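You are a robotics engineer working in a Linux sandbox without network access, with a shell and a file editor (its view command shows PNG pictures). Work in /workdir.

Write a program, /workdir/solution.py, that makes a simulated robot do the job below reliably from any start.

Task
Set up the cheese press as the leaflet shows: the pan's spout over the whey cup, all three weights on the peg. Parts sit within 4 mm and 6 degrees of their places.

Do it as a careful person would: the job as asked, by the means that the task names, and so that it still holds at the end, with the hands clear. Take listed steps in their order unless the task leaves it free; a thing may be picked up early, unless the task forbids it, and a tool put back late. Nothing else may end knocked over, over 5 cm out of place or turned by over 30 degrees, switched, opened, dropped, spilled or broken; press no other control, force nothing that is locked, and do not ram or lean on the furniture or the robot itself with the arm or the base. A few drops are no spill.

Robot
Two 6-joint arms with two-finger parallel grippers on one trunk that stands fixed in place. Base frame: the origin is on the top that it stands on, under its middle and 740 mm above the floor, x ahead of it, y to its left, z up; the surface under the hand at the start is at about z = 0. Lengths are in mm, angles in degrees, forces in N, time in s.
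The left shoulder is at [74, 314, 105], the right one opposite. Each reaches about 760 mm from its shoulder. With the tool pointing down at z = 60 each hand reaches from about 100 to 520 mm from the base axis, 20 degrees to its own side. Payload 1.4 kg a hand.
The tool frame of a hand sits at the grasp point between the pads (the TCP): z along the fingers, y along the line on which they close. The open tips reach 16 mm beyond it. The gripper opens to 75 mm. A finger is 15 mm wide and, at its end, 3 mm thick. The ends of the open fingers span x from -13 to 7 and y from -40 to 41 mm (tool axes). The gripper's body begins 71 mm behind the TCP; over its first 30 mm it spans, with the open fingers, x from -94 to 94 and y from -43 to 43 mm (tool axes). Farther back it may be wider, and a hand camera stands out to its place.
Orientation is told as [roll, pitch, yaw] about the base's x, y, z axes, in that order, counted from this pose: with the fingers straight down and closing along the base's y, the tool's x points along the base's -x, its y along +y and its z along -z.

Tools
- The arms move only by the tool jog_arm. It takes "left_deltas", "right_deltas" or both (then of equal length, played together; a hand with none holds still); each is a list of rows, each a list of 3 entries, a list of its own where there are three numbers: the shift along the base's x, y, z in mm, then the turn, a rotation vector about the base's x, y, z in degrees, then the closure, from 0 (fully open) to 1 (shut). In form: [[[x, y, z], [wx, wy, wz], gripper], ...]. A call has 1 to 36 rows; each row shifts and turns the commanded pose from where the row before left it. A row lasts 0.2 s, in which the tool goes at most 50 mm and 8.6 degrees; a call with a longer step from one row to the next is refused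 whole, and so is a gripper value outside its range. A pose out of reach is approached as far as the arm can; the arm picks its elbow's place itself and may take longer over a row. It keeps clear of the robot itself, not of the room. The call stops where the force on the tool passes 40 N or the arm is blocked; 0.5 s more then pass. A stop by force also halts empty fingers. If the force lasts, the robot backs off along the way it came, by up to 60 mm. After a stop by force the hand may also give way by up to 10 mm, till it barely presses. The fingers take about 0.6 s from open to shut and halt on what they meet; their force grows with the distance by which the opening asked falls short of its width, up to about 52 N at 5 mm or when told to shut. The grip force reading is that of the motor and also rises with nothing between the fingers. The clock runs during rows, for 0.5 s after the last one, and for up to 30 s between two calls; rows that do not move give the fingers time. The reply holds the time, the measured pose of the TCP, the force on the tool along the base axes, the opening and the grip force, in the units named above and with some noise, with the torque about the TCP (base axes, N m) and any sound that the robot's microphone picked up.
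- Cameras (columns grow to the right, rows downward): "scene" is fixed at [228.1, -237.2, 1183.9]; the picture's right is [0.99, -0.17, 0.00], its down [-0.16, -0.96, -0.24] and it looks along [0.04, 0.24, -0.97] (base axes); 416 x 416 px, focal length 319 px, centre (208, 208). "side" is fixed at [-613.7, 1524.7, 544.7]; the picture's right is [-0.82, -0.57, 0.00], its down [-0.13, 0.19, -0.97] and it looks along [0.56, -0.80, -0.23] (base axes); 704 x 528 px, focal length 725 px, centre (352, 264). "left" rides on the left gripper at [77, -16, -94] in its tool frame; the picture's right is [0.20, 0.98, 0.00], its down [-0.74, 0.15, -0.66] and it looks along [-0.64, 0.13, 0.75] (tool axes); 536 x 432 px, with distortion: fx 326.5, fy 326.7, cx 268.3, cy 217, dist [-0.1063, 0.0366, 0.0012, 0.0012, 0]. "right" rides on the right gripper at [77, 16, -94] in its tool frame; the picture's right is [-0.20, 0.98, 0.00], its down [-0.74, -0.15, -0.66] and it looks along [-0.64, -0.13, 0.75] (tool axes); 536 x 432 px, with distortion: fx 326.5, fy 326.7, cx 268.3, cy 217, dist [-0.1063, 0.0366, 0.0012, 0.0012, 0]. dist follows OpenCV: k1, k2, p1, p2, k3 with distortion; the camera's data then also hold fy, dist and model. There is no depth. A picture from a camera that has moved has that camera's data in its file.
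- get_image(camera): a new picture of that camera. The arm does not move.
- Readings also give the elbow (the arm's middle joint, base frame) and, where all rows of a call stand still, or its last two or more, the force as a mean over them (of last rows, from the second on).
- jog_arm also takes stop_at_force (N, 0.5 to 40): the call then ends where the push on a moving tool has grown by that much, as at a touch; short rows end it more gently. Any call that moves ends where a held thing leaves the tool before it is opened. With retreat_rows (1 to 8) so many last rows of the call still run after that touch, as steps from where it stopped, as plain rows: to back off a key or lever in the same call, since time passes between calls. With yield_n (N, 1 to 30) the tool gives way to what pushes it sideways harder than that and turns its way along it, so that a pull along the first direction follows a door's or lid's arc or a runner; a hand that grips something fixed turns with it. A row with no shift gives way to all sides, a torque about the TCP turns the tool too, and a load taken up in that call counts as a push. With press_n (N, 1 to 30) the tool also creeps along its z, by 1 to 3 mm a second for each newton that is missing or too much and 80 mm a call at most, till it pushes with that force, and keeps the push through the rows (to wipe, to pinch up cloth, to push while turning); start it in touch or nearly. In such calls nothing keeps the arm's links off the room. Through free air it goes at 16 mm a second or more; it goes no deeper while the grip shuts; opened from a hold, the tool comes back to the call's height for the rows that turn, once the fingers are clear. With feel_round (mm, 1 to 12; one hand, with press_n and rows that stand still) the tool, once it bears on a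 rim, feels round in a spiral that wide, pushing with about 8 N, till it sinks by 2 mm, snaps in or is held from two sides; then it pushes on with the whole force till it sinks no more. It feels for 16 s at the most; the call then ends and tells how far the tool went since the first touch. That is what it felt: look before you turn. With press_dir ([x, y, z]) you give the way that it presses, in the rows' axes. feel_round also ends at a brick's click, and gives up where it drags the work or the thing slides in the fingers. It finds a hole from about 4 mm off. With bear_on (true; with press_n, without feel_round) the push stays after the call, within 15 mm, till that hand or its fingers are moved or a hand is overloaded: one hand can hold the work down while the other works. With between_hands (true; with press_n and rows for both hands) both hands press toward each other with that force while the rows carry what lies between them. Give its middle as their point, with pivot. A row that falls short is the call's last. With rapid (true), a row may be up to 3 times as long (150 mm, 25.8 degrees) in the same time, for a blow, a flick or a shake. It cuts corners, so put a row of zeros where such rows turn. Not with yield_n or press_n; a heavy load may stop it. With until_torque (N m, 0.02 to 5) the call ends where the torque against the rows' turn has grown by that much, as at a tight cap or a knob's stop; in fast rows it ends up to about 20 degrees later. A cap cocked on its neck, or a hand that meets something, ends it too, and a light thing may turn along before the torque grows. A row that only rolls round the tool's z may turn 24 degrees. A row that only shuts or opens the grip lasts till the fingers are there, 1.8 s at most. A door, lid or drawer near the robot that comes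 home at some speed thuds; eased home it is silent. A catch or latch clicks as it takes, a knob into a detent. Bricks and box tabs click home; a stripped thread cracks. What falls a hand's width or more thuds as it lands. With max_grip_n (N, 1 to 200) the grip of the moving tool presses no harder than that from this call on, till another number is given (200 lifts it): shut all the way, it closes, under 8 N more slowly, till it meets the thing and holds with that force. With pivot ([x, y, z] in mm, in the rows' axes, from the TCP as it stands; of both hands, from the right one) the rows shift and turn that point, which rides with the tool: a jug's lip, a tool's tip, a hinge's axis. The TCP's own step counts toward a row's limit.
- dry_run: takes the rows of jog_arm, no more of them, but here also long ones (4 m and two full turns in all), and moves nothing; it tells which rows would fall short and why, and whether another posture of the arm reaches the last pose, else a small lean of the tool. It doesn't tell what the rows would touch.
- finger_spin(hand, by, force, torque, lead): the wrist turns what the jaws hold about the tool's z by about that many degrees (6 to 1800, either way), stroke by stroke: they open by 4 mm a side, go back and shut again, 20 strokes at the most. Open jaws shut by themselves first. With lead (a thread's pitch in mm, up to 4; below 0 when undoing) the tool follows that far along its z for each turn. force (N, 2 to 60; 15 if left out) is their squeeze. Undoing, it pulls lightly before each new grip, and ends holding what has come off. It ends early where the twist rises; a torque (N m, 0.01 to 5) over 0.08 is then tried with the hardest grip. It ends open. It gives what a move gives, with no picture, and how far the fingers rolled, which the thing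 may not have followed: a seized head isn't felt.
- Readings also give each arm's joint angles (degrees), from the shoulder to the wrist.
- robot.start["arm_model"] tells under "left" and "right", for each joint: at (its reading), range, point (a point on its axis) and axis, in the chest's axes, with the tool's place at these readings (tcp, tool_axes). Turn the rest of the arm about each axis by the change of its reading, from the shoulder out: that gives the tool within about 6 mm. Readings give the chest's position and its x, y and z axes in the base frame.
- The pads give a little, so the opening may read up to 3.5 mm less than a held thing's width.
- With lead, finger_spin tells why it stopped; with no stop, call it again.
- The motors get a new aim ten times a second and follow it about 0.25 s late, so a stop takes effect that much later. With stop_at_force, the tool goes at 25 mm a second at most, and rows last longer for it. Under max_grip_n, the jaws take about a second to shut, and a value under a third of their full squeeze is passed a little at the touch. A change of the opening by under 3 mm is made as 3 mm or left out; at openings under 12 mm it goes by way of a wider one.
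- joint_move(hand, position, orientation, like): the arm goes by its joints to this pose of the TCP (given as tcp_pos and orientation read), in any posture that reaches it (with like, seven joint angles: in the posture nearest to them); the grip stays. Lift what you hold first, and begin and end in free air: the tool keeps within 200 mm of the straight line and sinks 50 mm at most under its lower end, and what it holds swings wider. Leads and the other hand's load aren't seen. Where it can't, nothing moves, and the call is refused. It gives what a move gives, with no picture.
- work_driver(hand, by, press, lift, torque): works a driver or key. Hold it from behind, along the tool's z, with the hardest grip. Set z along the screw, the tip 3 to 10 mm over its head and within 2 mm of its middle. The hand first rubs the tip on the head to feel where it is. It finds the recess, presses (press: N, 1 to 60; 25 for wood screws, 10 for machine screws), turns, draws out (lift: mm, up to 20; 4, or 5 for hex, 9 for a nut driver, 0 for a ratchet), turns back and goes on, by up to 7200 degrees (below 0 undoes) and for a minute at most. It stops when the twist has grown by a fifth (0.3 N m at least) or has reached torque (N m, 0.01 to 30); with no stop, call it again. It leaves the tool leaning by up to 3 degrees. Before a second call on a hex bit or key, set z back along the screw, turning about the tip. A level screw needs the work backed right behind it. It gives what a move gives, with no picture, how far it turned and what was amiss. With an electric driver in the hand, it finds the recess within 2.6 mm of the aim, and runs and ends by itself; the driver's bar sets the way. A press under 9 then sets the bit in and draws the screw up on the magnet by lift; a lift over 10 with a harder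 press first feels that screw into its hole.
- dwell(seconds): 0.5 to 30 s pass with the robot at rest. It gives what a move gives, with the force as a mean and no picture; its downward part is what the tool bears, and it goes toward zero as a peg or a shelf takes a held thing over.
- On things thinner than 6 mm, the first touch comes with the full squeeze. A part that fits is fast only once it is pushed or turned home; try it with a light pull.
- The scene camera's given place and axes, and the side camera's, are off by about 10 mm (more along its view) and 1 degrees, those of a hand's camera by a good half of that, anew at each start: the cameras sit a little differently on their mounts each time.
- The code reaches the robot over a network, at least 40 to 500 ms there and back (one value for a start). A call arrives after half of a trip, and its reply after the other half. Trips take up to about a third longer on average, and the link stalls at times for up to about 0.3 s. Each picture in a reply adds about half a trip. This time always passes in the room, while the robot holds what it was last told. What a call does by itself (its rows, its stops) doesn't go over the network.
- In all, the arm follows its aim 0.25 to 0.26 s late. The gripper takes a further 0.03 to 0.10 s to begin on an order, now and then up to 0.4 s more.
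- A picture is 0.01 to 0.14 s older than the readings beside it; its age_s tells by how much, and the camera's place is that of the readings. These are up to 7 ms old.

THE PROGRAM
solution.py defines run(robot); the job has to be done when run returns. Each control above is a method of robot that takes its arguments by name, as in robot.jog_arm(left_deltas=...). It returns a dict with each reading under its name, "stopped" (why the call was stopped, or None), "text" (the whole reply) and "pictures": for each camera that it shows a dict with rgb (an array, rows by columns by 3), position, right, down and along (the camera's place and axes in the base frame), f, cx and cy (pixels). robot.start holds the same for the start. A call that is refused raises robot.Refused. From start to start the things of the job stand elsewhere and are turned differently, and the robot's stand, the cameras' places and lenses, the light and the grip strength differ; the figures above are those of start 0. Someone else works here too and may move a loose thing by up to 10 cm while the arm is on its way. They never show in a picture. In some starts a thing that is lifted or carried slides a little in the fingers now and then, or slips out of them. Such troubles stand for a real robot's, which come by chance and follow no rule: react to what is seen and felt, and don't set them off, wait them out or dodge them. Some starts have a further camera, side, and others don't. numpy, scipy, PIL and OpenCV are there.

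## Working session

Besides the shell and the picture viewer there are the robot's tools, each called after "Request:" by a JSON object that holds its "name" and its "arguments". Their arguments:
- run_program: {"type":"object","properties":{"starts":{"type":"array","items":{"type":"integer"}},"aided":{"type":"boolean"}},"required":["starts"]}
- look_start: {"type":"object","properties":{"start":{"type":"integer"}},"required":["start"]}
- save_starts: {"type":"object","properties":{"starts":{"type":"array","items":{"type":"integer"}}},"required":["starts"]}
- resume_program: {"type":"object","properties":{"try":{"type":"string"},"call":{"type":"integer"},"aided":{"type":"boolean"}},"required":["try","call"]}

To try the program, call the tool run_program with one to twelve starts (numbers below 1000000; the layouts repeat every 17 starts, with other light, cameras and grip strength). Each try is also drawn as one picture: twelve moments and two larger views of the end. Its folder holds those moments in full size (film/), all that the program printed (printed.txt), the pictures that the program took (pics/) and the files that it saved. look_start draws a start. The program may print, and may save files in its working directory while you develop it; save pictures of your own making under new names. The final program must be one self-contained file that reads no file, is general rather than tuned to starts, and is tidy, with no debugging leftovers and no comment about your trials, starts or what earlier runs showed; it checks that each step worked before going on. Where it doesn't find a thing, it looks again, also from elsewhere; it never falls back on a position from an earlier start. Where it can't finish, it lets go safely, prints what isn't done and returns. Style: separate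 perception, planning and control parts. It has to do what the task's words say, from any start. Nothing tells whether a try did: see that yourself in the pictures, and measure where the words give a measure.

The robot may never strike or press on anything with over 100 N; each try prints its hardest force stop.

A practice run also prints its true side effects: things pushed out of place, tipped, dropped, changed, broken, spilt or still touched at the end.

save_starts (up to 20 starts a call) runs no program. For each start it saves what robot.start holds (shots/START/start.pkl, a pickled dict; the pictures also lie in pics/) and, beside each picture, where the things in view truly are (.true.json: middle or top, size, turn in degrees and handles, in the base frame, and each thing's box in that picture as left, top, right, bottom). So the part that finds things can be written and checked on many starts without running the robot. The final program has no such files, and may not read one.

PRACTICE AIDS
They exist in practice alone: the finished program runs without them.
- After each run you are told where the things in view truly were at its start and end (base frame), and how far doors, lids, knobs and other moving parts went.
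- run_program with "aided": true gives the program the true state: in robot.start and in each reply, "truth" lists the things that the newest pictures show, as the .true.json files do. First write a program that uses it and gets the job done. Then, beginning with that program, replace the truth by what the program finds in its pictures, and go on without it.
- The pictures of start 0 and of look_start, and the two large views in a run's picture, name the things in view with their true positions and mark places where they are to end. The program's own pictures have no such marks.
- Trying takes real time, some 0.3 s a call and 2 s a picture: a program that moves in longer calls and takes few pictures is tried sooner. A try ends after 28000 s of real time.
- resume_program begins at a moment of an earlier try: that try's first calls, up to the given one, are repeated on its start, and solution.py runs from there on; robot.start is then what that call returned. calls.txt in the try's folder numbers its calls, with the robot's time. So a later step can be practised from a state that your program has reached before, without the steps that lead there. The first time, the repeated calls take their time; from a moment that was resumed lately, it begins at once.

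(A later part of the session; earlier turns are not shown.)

```bash
cd /workdir && ls && wc -l src/*.py dev/*.py
```

```text
dev
pics
runs
shots
solution.py
src
start0
tmp
   186 src/1_geometry.py
   128 src/2_parts.py
   124 src/3_robot.py
   174 src/4_picture.py
   129 src/5_belief.py
   296 src/6_sight.py
   338 src/7_planning.py
   138 src/8_control.py
   385 src/9_job.py
    60 dev/basefit.py
     7 dev/build.py
    42 dev/collect.py
    33 dev/colours.py
    51 dev/dry.py
    17 dev/dv.py
    47 dev/ex.py
    17 dev/findtest.py
    16 dev/fing.py
    60 dev/fing2.py
    67 dev/fit0.py
    17 dev/fric.py
    22 dev/furn.py
    37 dev/kfit.py
    19 dev/kfit2.py
    43 dev/kin.py
    27 dev/lib.py
    12 dev/mont.py
    10 dev/ov.py
    27 dev/selfc.py
    28 dev/shapefit.py
    39 dev/shapes.py
     1 dev/trace.py
   150 dev/wrap.py
  2747 total
```

```bash
cd /workdir && cat src/9_job.py
```

```text
# ======================================================================================
# The job
# ======================================================================================

# A seat lies on a parent. The entry is the height over it at which the part first may touch, and
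# guides are (thing, height) whose axes the part has to meet there.
Seat = namedtuple('Seat', 'parent local entry guides', defaults=((),))
TRIES = 9


class Missing(Trouble):
    """A thing isn't where it was thought to be."""

    def __init__(self, thing):
        super().__init__(f'the {thing.kind.name} was not in sight')
        self.thing = thing


class NotFound(Trouble):
    """A thing is nowhere to be seen."""


def seat_pose(seat, height=0):
    """A pose over the seat. At the entry it is in line with the guides, wherever they truly stand."""
    pose = seat.parent.pose() @ seat.local
    offsets = [carry(inverse(pose) @ thing.pose(), np.array([(0, 0, z)]))[0, :2] for thing, z in seat.guides]
    return pose @ shift(*np.mean(offsets or [(0, 0)], axis=0) * np.clip(1.5 * height / seat.entry, 0, 1), height)


def points_at_stake(thing, seat):
    """Points round a thing's foot as it hovers over its seat, and round what it has to meet."""
    radius = norm(thing.shape.half[:2]) * .75
    points = [carry(seat_pose(seat), ring(radius, seat.entry + z, 10)) for z in (1, HOVER + 8)]
    points += [carry(guide.pose(), ring(12, z - 40, 4)) for guide, z in seat.guides if guide.kind is POST]
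    return np.concatenate(points)


def misfit(thing, seat):
    """How far a thing is from its seat: sideways, upward, and in degrees."""
    offset, period = inverse(seat_pose(seat)) @ thing.pose(), thing.kind.period
    yaw = (bearing(offset[:3, 0]) + period / 2) % period - period / 2 if period else 0
    return norm(offset[:2, 3]), offset[2, 3], np.hypot(tilt(offset), yaw)


def is_seated(thing, seat):
    across, above, angle = misfit(thing, seat)
    return across < 3.5 and abs(above) < 3.5 and angle < 4


class Job:
    def __init__(self, robot):
        self.robot, self.world = robot, World(robot.start)
        self.hands = {limb: Hand(robot, name, limb) for name, limb in self.world.limbs.items()}
        add = self.world.add
        self.base, self.plate, self.mould, self.pan, self.follower, self.cup, self.rack, self.block = (
            add(kind) for kind in (BASE, PLATE, MOULD, PAN, FOLLOWER, CUP, RACK, BLOCK))
        self.weights, self.posts = [add(WEIGHT) for _ in range(3)], []
        self.todo, self.done = [], {}

    def leaflet(self):
        """The steps in their order. The holes that lie farthest from the rack are filled first."""
        base, rack_place = self.base, self.rack.pose()[:3, 3]
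        shoulder = min((limb.kinematics.shoulder for limb in self.hands), key=lambda place: norm(place - rack_place))
        holes = sorted(shift(*HOLES.T, 20), key=lambda hole: -norm((base.pose() @ hole)[:3, 3] - shoulder))
        posts = sorted(self.posts, key=lambda post: norm(post.pose()[:3, 3] - shoulder))
        weights = sorted(self.weights, key=lambda weight: -weight.pose()[0, 3])
        return [(self.cup, Seat(base, shift(CUP_SEAT, 0, 6), 5)),
                (self.pan, Seat(base, shift(z=50), 4)),
                (self.mould, Seat(base, shift(z=56), 14, [(self.pan, 10)])),
                (self.follower, Seat(base, shift(z=111), 25, [(self.mould, 70)])),
                (self.block, Seat(base, shift(z=123), 25, [(self.follower, 35)])),
                *[(post, Seat(base, hole, 30)) for post, hole in zip(posts, holes)],
                (self.plate, Seat(base, shift(z=168), 37, [(post, 180) for post in posts])),
                *[(weight, Seat(base, shift(z=z), 273 - z, [(self.plate, 100)]))
                  for weight, z in zip(weights, (182, 208, 234))]]

    # ---------------------------------------------------------------- moving about

    def route(self, limb, joints, wanted=28):
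        space = Space(self.world, limb, other_at=self.world.other(limb).joints())
        if norm(joints - limb.joints()) > 1:
            path = plan_route(space, limb.joints(), joints, self.world.random, wanted)
            self.hands[limb].follow(path[1:], LADEN if space.held else FAST)

    def travel(self, limb, tool):
        """Takes a hand to a pose by a clear route; the other arm makes way if it must."""
        joints, other = limb.kinematics.solve(tool), self.world.other(limb)
        if np.isnan(joints).any():
            raise OutOfReach('the pose is too far')
        if Space(self.world, limb, other_at=other.joints()).gaps(joints[None])[0, -1] < 15:
            self.rest(other)
        try:
            self.route(limb, joints)
        except OutOfReach:
            self.rest(other)
            self.route(limb, joints)

    def rest(self, limb, swings=(20, 50, 85, 125)):
        """Takes an arm out of the way, to the first of the swings at which it is clear of everything."""
        self.route(limb, plan_rest(self.world, limb, swings))

    def unfold(self):
        """Lifts both hands straight off the table and swings them back, out of the scene camera's view."""
        for limb, hand in self.hands.items():
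            tool = limb.pose()
            swing = bearing(tool[:3, 3] - limb.kinematics.shoulder)
            lean = turn('z', swing) @ turn('y', -16) @ turn('z', -swing)
            rise = hand.line(tool, frame((*tool[:2, 3], max(tool[2, 3], 185)), (lean @ tool)[:3, :3]))
            swings = swing * limb.kinematics.side, PARKED
            hand.follow(np.r_[rise[1:], [beside_shoulder(limb, s, 210, 215, 25) for s in swings]], FAST)

    # ---------------------------------------------------------------- looking

    def picture(self, name):
        return self.world.develop(name, self.robot.get_image(camera=name)['pictures'][name])

    def look(self, limb, wanted=()):
        """Takes a picture with a hand and measures what it shows. Returns the things that were seen."""
        return self.world.observe(self.picture(self.hands[limb].name), wanted)

    def watch(self, limb, points, other_at=None, least=25, **options):
        """Brings a hand's camera to where it sees the points. Returns whether it got there."""
        other_at = self.world.other(limb).joints() if other_at is None else other_at
        for joints in plan_views(self.world, limb, points, other_at, least, **options)[:3]:
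            try:
                self.route(limb, joints, least + 3)
            except OutOfReach:
                continue
            self.hands[limb].open(OPENING)
            return True
        return False

    def survey(self):
        """Finds all parts, and learns from the base where the arms truly are."""
        self.unfold()
        overview = self.picture('scene')
        for thing in self.world.things:
            self.world.find(overview, thing, TABLE_AREA)
        self.world.note_bare_table(overview)
        for limb in self.hands:
            self.world.calibrate(self.picture(self.hands[limb].name))
        for limb in self.hands:
            self.learn_arm(limb)
        self.find_missing()
        self.rack.shape = rack(SOCKETS, False)
        for x in SOCKETS:
            post = self.world.add(POST)
            post.put(self.rack, self.rack.pose() @ shift(x), variance(.5, .5, .3, 1.5, 1.5, .1))
            post.located = True
            self.posts.append(post)
        self.todo = self.leaflet()

    def learn_arm(self, limb):
        """Looks at the base from several sides."""
        visited, seen = [], 0
        while seen < 3 and len(visited) < 8:
            if not self.base.located:
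                self.search(self.base)
            self.watch(limb, carry(self.base.pose(), ring(100, 50, 16)), least=45, unlike=visited, distance=280)
            visited.append(limb.joints())
            picture = self.picture(self.hands[limb].name)
            self.world.calibrate(picture)
            seen += self.base in self.world.observe(picture, [self.base])
            self.base.located = len(visited) - seen not in (2, 4)
        self.rest(limb)

    def find_missing(self):
        for thing in self.world.things:
            if not thing.located:
                self.search(thing)

    def search(self, thing):
        """Looks for a thing from above the table, then with the hands: near its last place first."""
        world, last = self.world, thing.last_place
        for limb in self.hands:
            self.rest(limb, (PARKED, 85, 50))
        overview = self.picture('scene')
        world.review(overview, set(world.located()) - set(self.done) - {self.rack, *self.posts})
        if last is not None and world.find(overview, thing, around(last, 130)):
            return
        if world.find(overview, thing, TABLE_AREA):
            return
        centres = list(mesh((220, 420), range(-520, 600, 210)))
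        if last is not None:
            centres = [last, last] + sorted(centres, key=lambda centre: norm(centre - last))
        visited = []
        for centre in centres:
            limbs = [limb for limb in self.hands if not world.held_by(limb)]
            limb = min(limbs, key=lambda limb: norm(limb.kinematics.shoulder[:2] - centre))
            if self.watch(limb, ring(100, 20, 12, *centre), least=35, unlike=visited[-1:], distance=320):
                visited.append(limb.joints())
                picture = self.picture(self.hands[limb].name)
                world.observe(picture, ())
                if world.find(picture, thing, around(centre, 150)):
                    return
        raise NotFound(f'the {thing.kind.name} was not found')

    # ---------------------------------------------------------------- picking up

    def pick(self, thing, seat):
        """Grips a thing and lifts it. Returns the move that the grasp was chosen for."""
        world, grip, move = self.world, thing.kind.grip, None
        across, above, _ = misfit(thing, seat)
        lift = max(38, seat.entry + HOVER - above) if across < 20 else 38
        for _ in range(4):
            last, move = move, plan_move(world, thing, lift, seat_pose(seat), seat.entry, move and move.limb)
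            limb, hand = move.limb, self.hands[move.limb]
            ready = thing.pose() @ move.grasp @ shift(z=-APPROACH)
            off = to_twist(inverse(ready) @ limb.pose())
            if last and norm(off[:3]) < 14 and norm(off[3:]) < 12:
                break
            hand.open(grip.opening)
            self.travel(limb, ready)
            self.expect(limb, thing)
        try:
            self.grip(hand, thing, move.grasp)
        except Trouble:
            thing.spoilt.append(thing.pose() @ move.grasp)
            hand.open(grip.opening)
            hand.glide(limb.pose() @ shift(z=-(inverse(ready) @ limb.pose())[2, 3]))
            raise
        world.take(limb, thing, move.grasp)
        hand.settle(shift(z=lift) @ limb.pose(), across=6, along=6, tries=2)
        self.expect(limb, thing)
        return move

    def grip(self, hand, thing, grasp):
        grip = thing.kind.grip
        hand.settle(thing.pose() @ grasp @ shift(z=-32), across=2.5, along=3, tries=2)
        self.expect(hand.limb, thing)
        hand.settle(thing.pose() @ grasp, across=1.6, along=1.6, tries=4)
        hand.shut(grip.force)
        if not hand.holds(grip.width):
            raise Trouble(f'the fingers shut to {hand.limb.width:.0f} mm on the {thing.kind.name}')

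    def expect(self, limb, thing):
        if thing not in self.look(limb, [thing]):
            raise Missing(thing)

    # ---------------------------------------------------------------- putting down

    def place(self, thing, seat):
        """Carries the held thing over its seat, lines it up by sight, and lowers it. Leaves it gripped."""
        limb, hover = thing.parent, seat.entry + HOVER
        hand, turned = self.hands[limb], plan_placing(self.world, thing, seat_pose(seat), seat.entry)

        def tool_at(height):
            return seat_pose(seat, height) @ turned @ inverse(thing.local)

        standoff = max(hover + 4, 68 - seat_pose(seat)[2, 3])
        self.travel(limb, tool_at(standoff))
        sweep = np.array([tool_at(standoff), tool_at(0), tool_at(0) @ shift(z=-RETREAT)])
        if not self.watch(self.world.other(limb), points_at_stake(thing, seat), limb.kinematics.solve(sweep)):
            self.rest(self.world.other(limb))
        for _ in range(3):
            for round_ in range(4):
                self.check(thing, seat)
                if round_ and norm(hand.miss(tool_at(hover), thing.local[:3, 3])[:2]) < 2.5:
                    break
                hand.settle(tool_at(hover), thing.local[:3, 3], 2, 3, 2)
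            try:
                hand.settle(tool_at(seat.entry + 3.5), thing.local[:3, 3], 1.1, 2.5, 6)
                if self.lower(hand, thing, seat, tool_at):
                    return
            except (Missing, OutOfReach):
                hand.press(tool_at(standoff))
                raise
            hand.press(tool_at(hover))
        raise Trouble(f'the {thing.kind.name} would not go in')

    def check(self, thing, seat):
        """Both hands look at the held thing and at what it goes on."""
        supports = [support for support, _ in seat.guides] + [self.base] * (seat.parent is self.base)
        seen = set()
        for limb in (thing.parent, self.world.other(thing.parent)):
            seen.update(self.look(limb, [thing] + supports))
        if thing not in seen:
            raise Missing(thing)
        if supports and not seen.intersection(supports):
            raise Missing(self.base)

    def lower(self, hand, thing, seat, tool_at):
        """Lowers the thing in steps, pushing a little where it sticks. Returns whether it is seen to sit."""
        for _ in range(3):
            above, push = misfit(thing, seat)[1], 0
            while above > 1.5 and push < 12:
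                step = 6 if push or above > seat.entry - 10 or above < 12 else min(20, above - 6)
                hand.press(tool_at(max(above - step, -.5)), push, 1.5 * (push > 3))
                before, above = above, misfit(thing, seat)[1]
                push = push + 3 if before - above < 1.5 else 0
            if push:
                hand.press(hand.limb.pose())
            self.check(thing, seat)
            across, above, _ = misfit(thing, seat)
            if push >= 12 or above < 2.5 and (across < 1.7 or not seat.guides):
                break
            if above < 2.5:
                hand.press(tool_at(4))
                hand.press(tool_at(3))
        return is_seated(thing, seat)

    def release(self, thing, parent):
        """Lets go without a jerk, draws back along the fingers, and looks at the thing."""
        limb = thing.parent
        hand = self.hands[limb]
        hand.unload()
        self.world.leave(thing, parent)
        hand.open(release_width(thing.kind))
        hand.glide(limb.pose() @ shift(z=-RETREAT))
        wanted = [thing] + [parent] * (parent is self.base)
        if thing not in self.look(limb, wanted) + self.look(self.world.other(limb), wanted):
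            self.watch(limb, carry(thing.pose(), thing.shape.balls()[:, :3] * (1.2, 1.2, 1)))
            self.expect(limb, thing)

    def set_aside(self, thing):
        """Puts the held thing down where it can stand, to be gripped anew."""
        if thing.kind is POST:
            free = [x for x in SOCKETS if all(misfit(post, Seat(self.rack, shift(x), 24))[0] > 20
                                              for post in self.posts if post is not thing)]
            seat = Seat(self.rack, shift(free[0]), 24)
        else:
            seat = Seat(self.world.table, plan_stopover(self.world, thing), BOARD)
        self.place(thing, seat)
        self.release(thing, self.rack if thing.kind is POST else None)

    # ---------------------------------------------------------------- the steps

    def fit(self, thing, seat):
        """Brings one part to its seat from wherever it is, and sees that it sits there."""
        setbacks, trouble = 0, None
        for _ in range(TRIES):
            try:
                if trouble:
                    last, trouble = trouble, None
                    self.recover(last)
                self.find_missing()
                move = None
                if not thing.held:
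                    move, setbacks = self.pick(thing, seat), 0
                if setbacks >= 2:
                    self.set_aside(thing)
                elif move and norm(move.goal - seat_pose(seat)) > 25:
                    self.place(thing, Seat(self.world.table, move.goal, move.entry))
                    self.release(thing, None)
                else:
                    self.place(thing, seat)
                    self.release(thing, seat.parent)
                    if is_seated(thing, seat):
                        return
            except NotFound:
                raise
            except Trouble as error:
                trouble, setbacks = error, setbacks + 1
        raise Trouble(f'the {thing.kind.name} is not in its place' + (f': {trouble}' if trouble else ''))

    def recover(self, trouble):
        """Brings the belief up to date after something has gone amiss."""
        for limb, hand in self.hands.items():
            thing = self.world.held_by(limb)
            if thing:
                hand.wait()
                if not hand.holds(thing.kind.grip.width):
                    self.world.lose(thing)
                    hand.open(thing.kind.grip.opening)
                elif isinstance(trouble, Missing) and trouble.thing is thing:
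                    self.world.let_slide(thing, 8)
        if isinstance(trouble, Missing) and not trouble.thing.held:
            self.world.lose(trouble.thing)

    def assemble(self):
        while self.todo:
            thing, seat = self.todo[0]
            self.fit(thing, seat)
            self.done[thing] = self.todo.pop(0)[1]

    def withdraw(self):
        for limb in self.hands:
            self.rest(limb)


def run(robot):
    job = Job(robot)
    job.survey()
    job.assemble()
    job.withdraw()
```

```bash
cd /workdir && cat src/1_geometry.py src/2_parts.py src/3_robot.py
```

```text
"""Sets up the cheese press: cup, pan, mould, follower, block, four posts, plate, three weights.

Perception fits outline models of the parts to the pictures and fuses the fits in one Kalman
filter, which also learns how far the arms and cameras lie from their readings. Planning picks
grasps, viewpoints and collision-free routes. Control moves the soft arms on to a pose. The job
takes the leaflet's steps in order and checks each one. Units are mm and degrees.
"""
import heapq
from collections import namedtuple
from functools import lru_cache

import cv2
import numpy as np
from scipy.spatial import ConvexHull, KDTree
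from scipy.spatial.transform import Rotation

# ======================================================================================
# Geometry
# ======================================================================================

DEG = np.pi / 180
norm = np.linalg.norm


def spin(vector):
    """Rotation matrices of rotation vectors."""
    vector = np.array(vector, float)
    matrices = Rotation.from_rotvec(vector.reshape(-1, 3), degrees=True).as_matrix()
    return matrices.reshape(vector.shape[:-1] + (3, 3))


def frame(place=(0, 0, 0), axes=np.eye(3)):
    place, axes = np.asarray(place, float), np.asarray(axes, float)
    out = np.zeros(np.broadcast_shapes(place.shape[:-1], axes.shape[:-2]) + (4, 4))
    out[..., :3, :3], out[..., :3, 3], out[..., 3, 3] = axes, place, 1
    return out


def shift(x=0, y=0, z=0):
    return frame(np.stack(np.broadcast_arrays(x, y, z), -1))


def turn(axis, angle):
    """Frames turned about the axis 'x', 'y' or 'z'."""
    angle = np.asarray(angle, float) * DEG
    i, j = {'x': (1, 2), 'y': (2, 0), 'z': (0, 1)}[axis]
    out = np.tile(np.eye(4), angle.shape + (1, 1))
    out[..., i, i] = out[..., j, j] = np.cos(angle)
    out[..., j, i], out[..., i, j] = np.sin(angle), -np.sin(angle)
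    return out


def inverse(pose):
    axes = np.swapaxes(pose[..., :3, :3], -1, -2)
    return frame(-(axes @ pose[..., :3, 3:])[..., 0], axes)


def carry(pose, points):
    """Points (n x 3) of a frame, told in the frame's parent."""
    return points @ np.swapaxes(pose[..., :3, :3], -1, -2) + pose[..., None, :3, 3]


def from_twist(twist):
    """The frame of a twist: three shifts, then a rotation vector."""
    return frame(twist[..., :3], spin(twist[..., 3:]))


def to_twist(pose):
    return np.r_[pose[:3, 3], Rotation.from_matrix(pose[:3, :3]).as_rotvec(degrees=True)]


def adjoint(pose):
    """Maps a small twist of a frame to the same motion told in the frame's parent."""
    axes, out = pose[:3, :3], np.zeros((6, 6))
    out[:3, :3] = out[3:, 3:] = axes
    out[:3, 3:] = np.cross(pose[:3, 3], axes.T).T * DEG
    return out


def tilt(pose):
    return np.arccos(np.clip(pose[..., 2, 2], -1, 1)) / DEG


def bearing(vector):
    return np.arctan2(vector[..., 1], vector[..., 0]) / DEG


def mesh(*ranges):
    """All combinations of the ranges, one to a row."""
    return np.stack(np.meshgrid(*ranges, indexing='ij'), -1).reshape(-1, len(ranges)).astype(float)


def ring(radius, z, count, x=0, y=0):
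    angle = (np.arange(count) + .5) * 2 * np.pi / count
    return np.c_[x + radius * np.cos(angle), y + radius * np.sin(angle), np.full(count, z)]


def rod(start, end, radius):
    """Balls (x, y, z, radius) that fill a rod."""
    count = int(norm(np.subtract(end, start)) / radius) + 2
    return np.c_[np.linspace(start, end, count), np.full(count, radius)]


def between(low, high, start, step):
    """The part (enter, leave) of each ray start + t * step that lies between two bounds."""
    step = np.where(np.abs(step) < 1e-9, 1e-9, step)
    a, b = (low - start) / step, (high - start) / step
    return np.minimum(a, b), np.maximum(a, b)


class Hull:
    """A convex solid."""

    def __init__(self, corners):
        self.corners = np.array(corners, float)
        planes = np.unique(ConvexHull(self.corners).equations.round(5), axis=0)
        self.normals, self.offsets = planes[:, :3], planes[:, 3]

    def distance(self, points):
        return (points @ self.normals.T + self.offsets).max(-1)

    def blocks(self, eye, points, grow):
        height = self.normals @ eye + self.offsets - grow
        rate = (points - eye) @ self.normals.T
        crossing = -height / np.where(np.abs(rate) < 1e-9, 1e-9, rate)
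        enter = np.where(rate <= -1e-9, crossing, 0).max(1)
        leave = np.where(rate > -1e-9, crossing, 1).min(1)
        return np.maximum(enter, 0) < np.minimum(leave, 1)


class Box(Hull):
    def __init__(self, xs, ys, zs):
        super().__init__(mesh(xs, ys, zs))
        self.middle, self.half = self.corners.mean(0), np.ptp(self.corners, axis=0) / 2

    def distance(self, points):
        beyond = np.abs(points - self.middle) - self.half
        return norm(np.maximum(beyond, 0), axis=-1) + np.minimum(beyond.max(-1), 0)

    def balls(self):
        radius = self.half.min()
        points = mesh(*(np.linspace(-h, h, int(h / 10 + 1.9)) for h in self.half - radius))
        return np.c_[points + self.middle, np.full(len(points), radius)]


class Tube:
    """An upright cylinder, hollow if it has a bore."""

    def __init__(self, radius, low, high, bore=0, x=0, y=0):
        self.radius, self.low, self.high, self.bore = radius, low, high, bore
        self.axis = np.array([x, y], float)
        self.corners = np.array([(x + radius * a, y + radius * b, z)
                                 for a, b in ((1, 0), (0, 1), (-1, 0), (0, -1)) for z in (low, high)])

    def distance(self, points):
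        r = np.hypot(points[..., 0] - self.axis[0], points[..., 1] - self.axis[1])
        across = np.maximum(r - self.radius, self.bore - r) if self.bore else r - self.radius
        along = np.maximum(self.low - points[..., 2], points[..., 2] - self.high)
        outside = np.hypot(np.maximum(across, 0), np.maximum(along, 0))
        return outside + np.minimum(np.maximum(across, along), 0)

    def balls(self):
        if self.radius < 13:
            inset = min(self.radius, (self.high - self.low) / 2)
            return rod((*self.axis, self.low + inset), (*self.axis, self.high - inset), self.radius)
        levels = np.linspace(self.low, self.high, int((self.high - self.low) / 30 + 1.8))
        points = np.concatenate([ring(self.radius, z, int(self.radius / 2.5), *self.axis) for z in levels])
        return np.c_[points, np.zeros(len(points))]

    def blocks(self, eye, points, grow):
        step, start = points - eye, eye[:2] - self.axis
        enter, leave = between(self.low - grow, self.high + grow, eye[2], step[:, 2])
        square = (step[:, :2] ** 2).sum(1) + 1e-9
        nearest = -(step[:, :2] @ start) / square
        miss = start @ start - nearest ** 2 * square

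        def chord(radius):
            return np.sqrt(np.maximum(radius ** 2 - miss, 0) / square)

        outer = chord(self.radius + grow)
        enter = np.maximum(np.maximum(enter, 0), nearest - outer)
        leave = np.minimum(np.minimum(leave, 1), nearest + outer)
        inner = chord(self.bore - grow) if self.bore else 0
        return (enter < leave) & ((enter < nearest - inner) | (leave > nearest + inner))


# ======================================================================================
# The parts of the press, each in its own frame: origin in the middle of its foot, z up
# ======================================================================================

Rim = namedtuple('Rim', 'radius z x y', defaults=(0, 0))
Wall = namedtuple('Wall', 'radius low high x y flare', defaults=(0, 0, 0))


def loop(xs, ys, z):
    """The four sides of a level rectangle."""
    corners = [(xs[i], ys[j], z) for i, j in ((0, 0), (1, 0), (1, 1), (0, 1), (0, 0))]
    return list(zip(corners, corners[1:]))


def box_lines(xs, ys, zs):
    uprights = [((x, y, zs[0]), (x, y, zs[1])) for x in xs for y in ys]
    return loop(xs, ys, zs[0]) + loop(xs, ys, zs[1]) + uprights


class Shape:
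    """Solids that hide and collide, and the edges that show in a picture."""

    def __init__(self, solids, rims=(), walls=(), lines=()):
        self.solids, self.rims, self.walls, self.lines = solids, rims, walls, list(lines)
        corners = np.concatenate([s.corners for s in solids] or [np.reshape(self.lines, (-1, 3))])
        self.middle, self.half = (corners.min(0) + corners.max(0)) / 2, np.ptp(corners, axis=0) / 2
        self.reach = norm(corners - self.middle, axis=1).max()

    def distance(self, points):
        return np.min([solid.distance(points) for solid in self.solids], axis=0)

    def balls(self):
        return np.concatenate([solid.balls() for solid in self.solids])

    def outline(self, eye, step):
        """Points about a step apart on the edges as seen from the eye, and the edges' directions."""
        points, directions, lines = [], [], list(self.lines)
        for radius, z, x, y in self.rims:
            spokes = ring(1, 0, max(8, int(2 * np.pi * radius / step)))
            points.append(spokes * radius + (x, y, z))
            directions.append(np.cross((0, 0, 1), spokes))
        for radius, low, high, x, y, flare in self.walls:
            toward = eye[:2] - (x, y)
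            cosine = (radius + flare * (eye[2] - low) / (high - low)) / (norm(toward) + 1e-9)
            for angle in bearing(toward) * DEG + np.arccos(np.clip(cosine, -1, 1)) * np.array([-1, 1]):
                lines.append([(x + r * np.cos(angle), y + r * np.sin(angle), z)
                              for r, z in ((radius, low), (radius + flare, high))])
        for start, end in np.array(lines, float):
            along, length = end - start, norm(end - start)
            seen = norm(np.cross(along, start - eye)) / norm(start - eye)
            count = int(seen / step + .7)
            points.append(start + along * (np.arange(count)[:, None] + .5) / max(count, 1))
            directions.append(np.tile(along / length, (count, 1)))
        return np.concatenate(points), np.concatenate(directions)


def spout_lines():
    sides = [((59, s * y, z), (111, s * y, z - 1)) for s in (-1, 1) for y, z in ((11.2, 16), (8.2, 16), (11.2, 4))]
    return sides + [((111, s * 11.2, 3), (111, s * 11.2, 15)) for s in (-1, 1)] + [((111, -11, 3), (111, 11, 3))]


HOLES = mesh((-72, 72), (-62, 62))
CUP_SEAT = 128

# period: the turn after which a part looks the same (0 if round). spots: points by their colours.
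# A grip pinches at a height, aside of the axis (on a wall) or across it, with the tool leaning.
Kind = namedtuple('Kind', 'name shape period spots rest mass grip', defaults=(0, None))
Grip = namedtuple('Grip', 'width opening force heights leans aside headings',
                  defaults=((0,), tuple(range(0, 360, 10))))

BASE = Kind('base', Shape(
    [Box((-95, 95), (-85, 85), (0, 50)), Box((95, 168), (-40, 40), (0, 6)),
     Tube(65, 50, 52.8, 60), Tube(32, 6, 10.3, 26.4, CUP_SEAT)],
    rims=[Rim(8.2, 50, *hole) for hole in HOLES]
    + [Rim(59.9, 52.8), Rim(65.4, 52.8), Rim(65.2, 50), Rim(26.4, 10.3, CUP_SEAT), Rim(32, 10.3, CUP_SEAT)],
    lines=box_lines((-95, 95), (-85, 85), (0, 50)) + loop((95, 168), (-40, 40), 6) + loop((95, 168), (-40, 40), 0)),
    360, {'wood': np.r_[ring(76, 50, 12), ring(40, 50, 4)]}, 0)
CUP = Kind('whey cup', Shape(
    [Tube(24.4, 0, 20, 22), Tube(26.2, 20, 38, 23.5), Tube(27.9, 38, 40, 24.8), Tube(24, 0, 3)],
    rims=[Rim(27.9, 40), Rim(24.8, 40), Rim(24.4, 0)], walls=[Wall(24.4, 0, 40, flare=3.5)]),
    0, {'blue': ring(18, 40, 10)}, 7, .03, Grip(55, 75, 14, (32,), (0, 10, 20, 30, 40)))
PAN = Kind('drip pan', Shape(
    [Tube(58.5, 0, 20, 55.3), Tube(58, 0, 6), Box((57, 111), (8.2, 11.2), (4, 15)),
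     Box((57, 111), (-11.2, -8.2), (4, 15)), Box((57, 111), (-11, 11), (4, 6))],
    rims=[Rim(58.5, 20), Rim(55.3, 20), Rim(58.5, 0)], walls=[Wall(58.5, 0, 20)], lines=spout_lines()),
    360, {'steel': np.r_[ring(42, 15, 10), ring(15, 15, 4)]}, 7, .1,
    Grip(3, 24, 60, (24,), (0, 10, 20, 30, 40), (-56.9, 56.9), tuple(range(30, 360, 60))))
MOULD = Kind('cheese mould', Shape(
    [Tube(44, 0, 80, 40.8), Tube(41, 0, 55)],
    rims=[Rim(44, 80), Rim(40.8, 80), Rim(44, 0)], walls=[Wall(44, 0, 80)]),
    0, {'pale': np.r_[ring(36, 80, 10), ring(25, 25, 6)], 'curd': ring(20, 58, 8)}, 7, .3,
    Grip(3, 26, 60, (71,), (0, 10, 20, 30, 40), (-42.4, 42.4)))
FOLLOWER = Kind('follower', Shape(
    [Tube(39, 1, 11), Tube(11, 11, 34), Tube(8, 34, 37)],
    rims=[Rim(39, 1.2), Rim(39, 11), Rim(11, 11.5), Rim(11, 34), Rim(8.1, 37)],
    walls=[Wall(39, 1, 11), Wall(11, 12, 34)]),
    0, {'wood': np.r_[ring(31, 11, 10), ring(10, 20, 3)]}, 7, .04, Grip(22, 44, 40, (30,), (0, 10, 20, 30, 40, 50)))
BLOCK = Kind('pusher block', Shape(
    [Tube(26, 0, 44.5)], rims=[Rim(26, .6), Rim(26, 44)], walls=[Wall(26, .6, 44)]),
    0, {'wood': np.r_[ring(18, 45, 8), ring(15, 12, 5)]}, 7, .06, Grip(52, 75, 40, (29,), (0, 10, 20, 30, 40, 50)))
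POST = Kind('guide post', Shape(
    [Tube(8, 3, 182), Tube(5, 0, 185)],
    rims=[Rim(8, 182), Rim(5, 185), Rim(8, 3), Rim(5, 0)], walls=[Wall(8, 3, 182)]),
    0, {'wood': np.linspace((0, 0, 40), (0, 0, 178), 14)}, 8, .025, Grip(16, 44, 60, (125, 140, 155), (20, 30, 40, 50)))
PLATE = Kind('pressing plate', Shape(
    [Box((-95, 95), (-80, 80), (0, 13.6)), Tube(7.8, 13, 102), Tube(5, 102, 105)],
    rims=[Rim(10.2, 13.6, *hole) for hole in HOLES] + [Rim(7.8, 13.6), Rim(7.8, 102), Rim(5, 105)],
    walls=[Wall(7.8, 14, 102)], lines=box_lines((-95, 95), (-80, 80), (0, 13.6))),
    180, {'wood': np.r_[ring(72, 14, 12), ring(35, 14, 4)]}, 8, .28, Grip(16, 50, 60, (70, 85), (30, 40, 45, 50, 55)))
WEIGHT = Kind('weight', Shape(
    [Tube(27, 1, 25, 11), Tube(26, 25, 26, 10.7), Tube(12, 0, 24, 8.8)],
    rims=[Rim(27, 1), Rim(26, 26), Rim(10.7, 26)], walls=[Wall(27, 1, 25)]),
    0, {'iron': np.r_[ring(19, 26, 10), ring(15, 8, 4)]}, 7, .41, Grip(54, 75, 60, (18,), (30, 35, 40, 45, 50)))

SOCKETS = np.arange(4) * 55.


def rack(xs, filled):
    """A row of sockets on a board, with or without posts in them."""
    solids = [Tube(15.7, 0, 24, 8.5, x) for x in xs] + [Tube(8, 0, 185, x=x) for x in xs if filled]
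    rims = [Rim(r, z, x) for x in xs for r, z in ((15.7, 0), (15.7, 24), (8, 24)) + ((8, 183),) * filled]
    walls = [Wall(r, low, high, x) for x in xs for r, low, high in ((15.7, 0, 24),) + ((8, 24, 182),) * filled]
    return Shape(solids, rims, walls)


RACK = Kind('rack of posts', rack(SOCKETS, True), 360, {**POST.spots, 'dark': ring(14, 3, 8)}, 8)


# ======================================================================================
# The robot's build
# ======================================================================================

JOINT_AXES = 'zyyyxz'
JOINT_ORIGINS = ((0, 0, 0), (20, 0, 0), (0, 0, 264), (-60, 0, 245), (0, 0, 74), (0, 0, 0))
JOINT_ZERO = np.array([0, 0, 0, 0, 90, 0])
JOINT_LOW = np.array([-148, -88, 28, -88, 20, -118])
JOINT_HIGH = np.array([148, 118, 175, 88, 160, 118])
TCP = np.array([44.1, 0, 166.3])
LINK_MASSES = ((1, (0, 0, 132), 1.47), (2, (-50, 0, 120), .98), (3, (0, 0, 55), .47),
               (4, (0, 0, 35), .4), (5, (5, 0, 90), .6))
FINGERS_DOWN = turn('y', 180)
OPENING = 75
FINGER_FRONT = 7.3
FINGER_SECTIONS = ((13.5, -3.8, 2.7), (.7, -15.3, 4.9), (-13.9, -29, 7.4), (-32, -50, 14.9),
                   (-51, -88, 22.7), (-68, -88, 22.7))


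class Kinematics:
    """One arm as drawn. Side is 1 for the left and -1 for the right."""

    def __init__(self, side):
        self.side = side
        self.shoulder = np.array([60., 300 * side, 105])
        self.signs = np.array([-side, 1, 1, 1, -side, -side])

    def links(self, joints):
        """The frames of the six links and of the tool."""
        angles, pose, out = self.signs * (joints - JOINT_ZERO), frame(self.shoulder), []
        for i, (axis, origin) in enumerate(zip(JOINT_AXES, JOINT_ORIGINS)):
            pose = pose @ frame(origin) @ turn(axis, angles[..., i])
            out.append(pose)
        return out + [pose @ frame(TCP)]

    def tool(self, joints):
        return self.links(joints)[-1]

    def solve(self, tool):
        """Joint angles for tool poses, elbow up; NaN where the arm is too short."""
        wrist = tool[..., :3, 3] - tool[..., :3, :3] @ TCP - self.shoulder
        swing = bearing(wrist)
        axes = turn('z', -swing) @ tool
        pitch = np.arctan2(axes[..., 0, 2], axes[..., 2, 2])
        pitch = np.where(pitch < -1, pitch + 2 * np.pi, pitch)
        out = np.hypot(wrist[..., 0], wrist[..., 1]) - 20 - 74 * np.sin(pitch)
        up = wrist[..., 2] - 74 * np.cos(pitch)
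        upper, fore = 264, np.hypot(60, 245)
        cosine = (out ** 2 + up ** 2 - upper ** 2 - fore ** 2) / (2 * upper * fore)
        bend = np.arccos(np.where(np.abs(cosine) > .995, np.nan, cosine))
        lift = np.arctan2(out, up) - np.arctan2(fore * np.sin(bend), upper + fore * np.cos(bend))
        elbow = bend + np.arctan2(60, 245)
        angles = [swing * DEG, lift, elbow, pitch - lift - elbow,
                  -np.arcsin(np.clip(axes[..., 1, 2], -1, 1)), np.arctan2(axes[..., 1, 0], axes[..., 1, 1])]
        return np.stack(angles, -1) / DEG * self.signs + JOINT_ZERO

    def screws(self, joints):
        """The twist of the tool, told at the base's origin, for one degree of each joint."""
        links = self.links(joints)
        columns = [adjoint(link)[:, 3 + 'xyz'.index(axis)] for link, axis in zip(links, JOINT_AXES)]
        return np.array(columns).T * self.signs

    def torques(self, joints, masses):
        """Torque of gravity (N m) on the joints from masses (link, place, kg)."""
        links, screws, out = self.links(joints), self.screws(joints), np.zeros(6)
        for link, place, mass in masses:
            x, y, _ = carry(links[link], np.array([place], float))[0]
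            rise = screws[2] / DEG + screws[3] * y - screws[4] * x
            out[:link + 1] -= rise[:link + 1] * mass * 9.81e-3
        return out


def finger_point(side, width, x, thickness, z):
    return x, side * (width / 2 + thickness), z


def finger_outline(width):
    """The edges of both fingers that the hand's own camera sees against the room."""
    chains = (((FINGER_FRONT, 0, 13), (FINGER_FRONT, 2.7, 13), (FINGER_FRONT, 7.4, -13.9),
               (FINGER_FRONT, 22.7, -51), (FINGER_FRONT, 22.7, -58)),
              ((-3.8, 0, 13), (-15.3, 0, .7), (-34, 1.3, -19.5)))
    return Shape([], lines=[(finger_point(side, width, *a), finger_point(side, width, *b))
                            for side in (-1, 1) for chain in chains for a, b in zip(chain, chain[1:])])


@lru_cache(64)
def gripper_solids(width):
    """The gripper in the tool frame, as far as it hides things."""
    solids = [Box((-12, 10), (-64, 64), (-72, -58)), Box((-90, -68), (-64, 64), (-72, -58)),
              Box((-90, 10), (-43, 43), (-101, -71)), Tube(32, -200, -101, x=-44)]
    for side in (-1, 1):
        for sections in (FINGER_SECTIONS[:3], FINGER_SECTIONS[2:]):
            solids.append(Hull([finger_point(side, width, x, t, z) for z, back, thickness in sections
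                                for x in (back, FINGER_FRONT) for t in (0, thickness)]))
    return solids


@lru_cache(64)
def finger_balls(width):
    """Balls that fill both fingers, in the tool frame."""
    levels, backs, thicknesses = np.array(FINGER_SECTIONS[::-1]).T
    balls = []
    for z in (13, 8, 2, -5, -13, -22, -33, -45, -58):
        radius, back = np.interp(z, levels, thicknesses) / 2, np.interp(z, levels, backs)
        count = int((FINGER_FRONT - back) / max(6, 2 * radius)) + 2
        for x in np.linspace(back + radius / 2, FINGER_FRONT - radius / 2, count):
            balls += [(*finger_point(side, width, x, radius, z), radius) for side in (-1, 1)]
    return np.array(balls)


def palm_balls(camera):
    """Balls that fill the gripper's body, its camera and the camera's stalk, in the tool frame."""
    housing = camera[:3, 3] - 10 * camera[:3, 2]
    body = np.c_[mesh((-76, -52, -28, -4), (-29, 0, 29), (-88,)), np.full(12, 18)]
    return np.r_[rod((-1, -56, -68), (-1, 56, -68), 11), rod((-79, -56, -68), (-79, 56, -68), 11), body,
                 rod((-44, 0, -115), (-44, 0, -185), 36), [(*housing, 21)], rod(housing, (-10, 0, -125), 13)]


FINGER_BALLS = len(finger_balls(0))
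LINK_BALLS = ((1, rod((0, 0, 50), (0, 0, 264), 45)), (2, rod((-50, 0, 50), (-60, 0, 245), 42)),
              (3, rod((0, 0, 10), (0, 0, 74), 42)))
LINK_SOLIDS = ((1, Tube(45, -45, 305)), (2, Tube(45, -20, 285, x=-55)), (3, Tube(42, -35, 110)))
```

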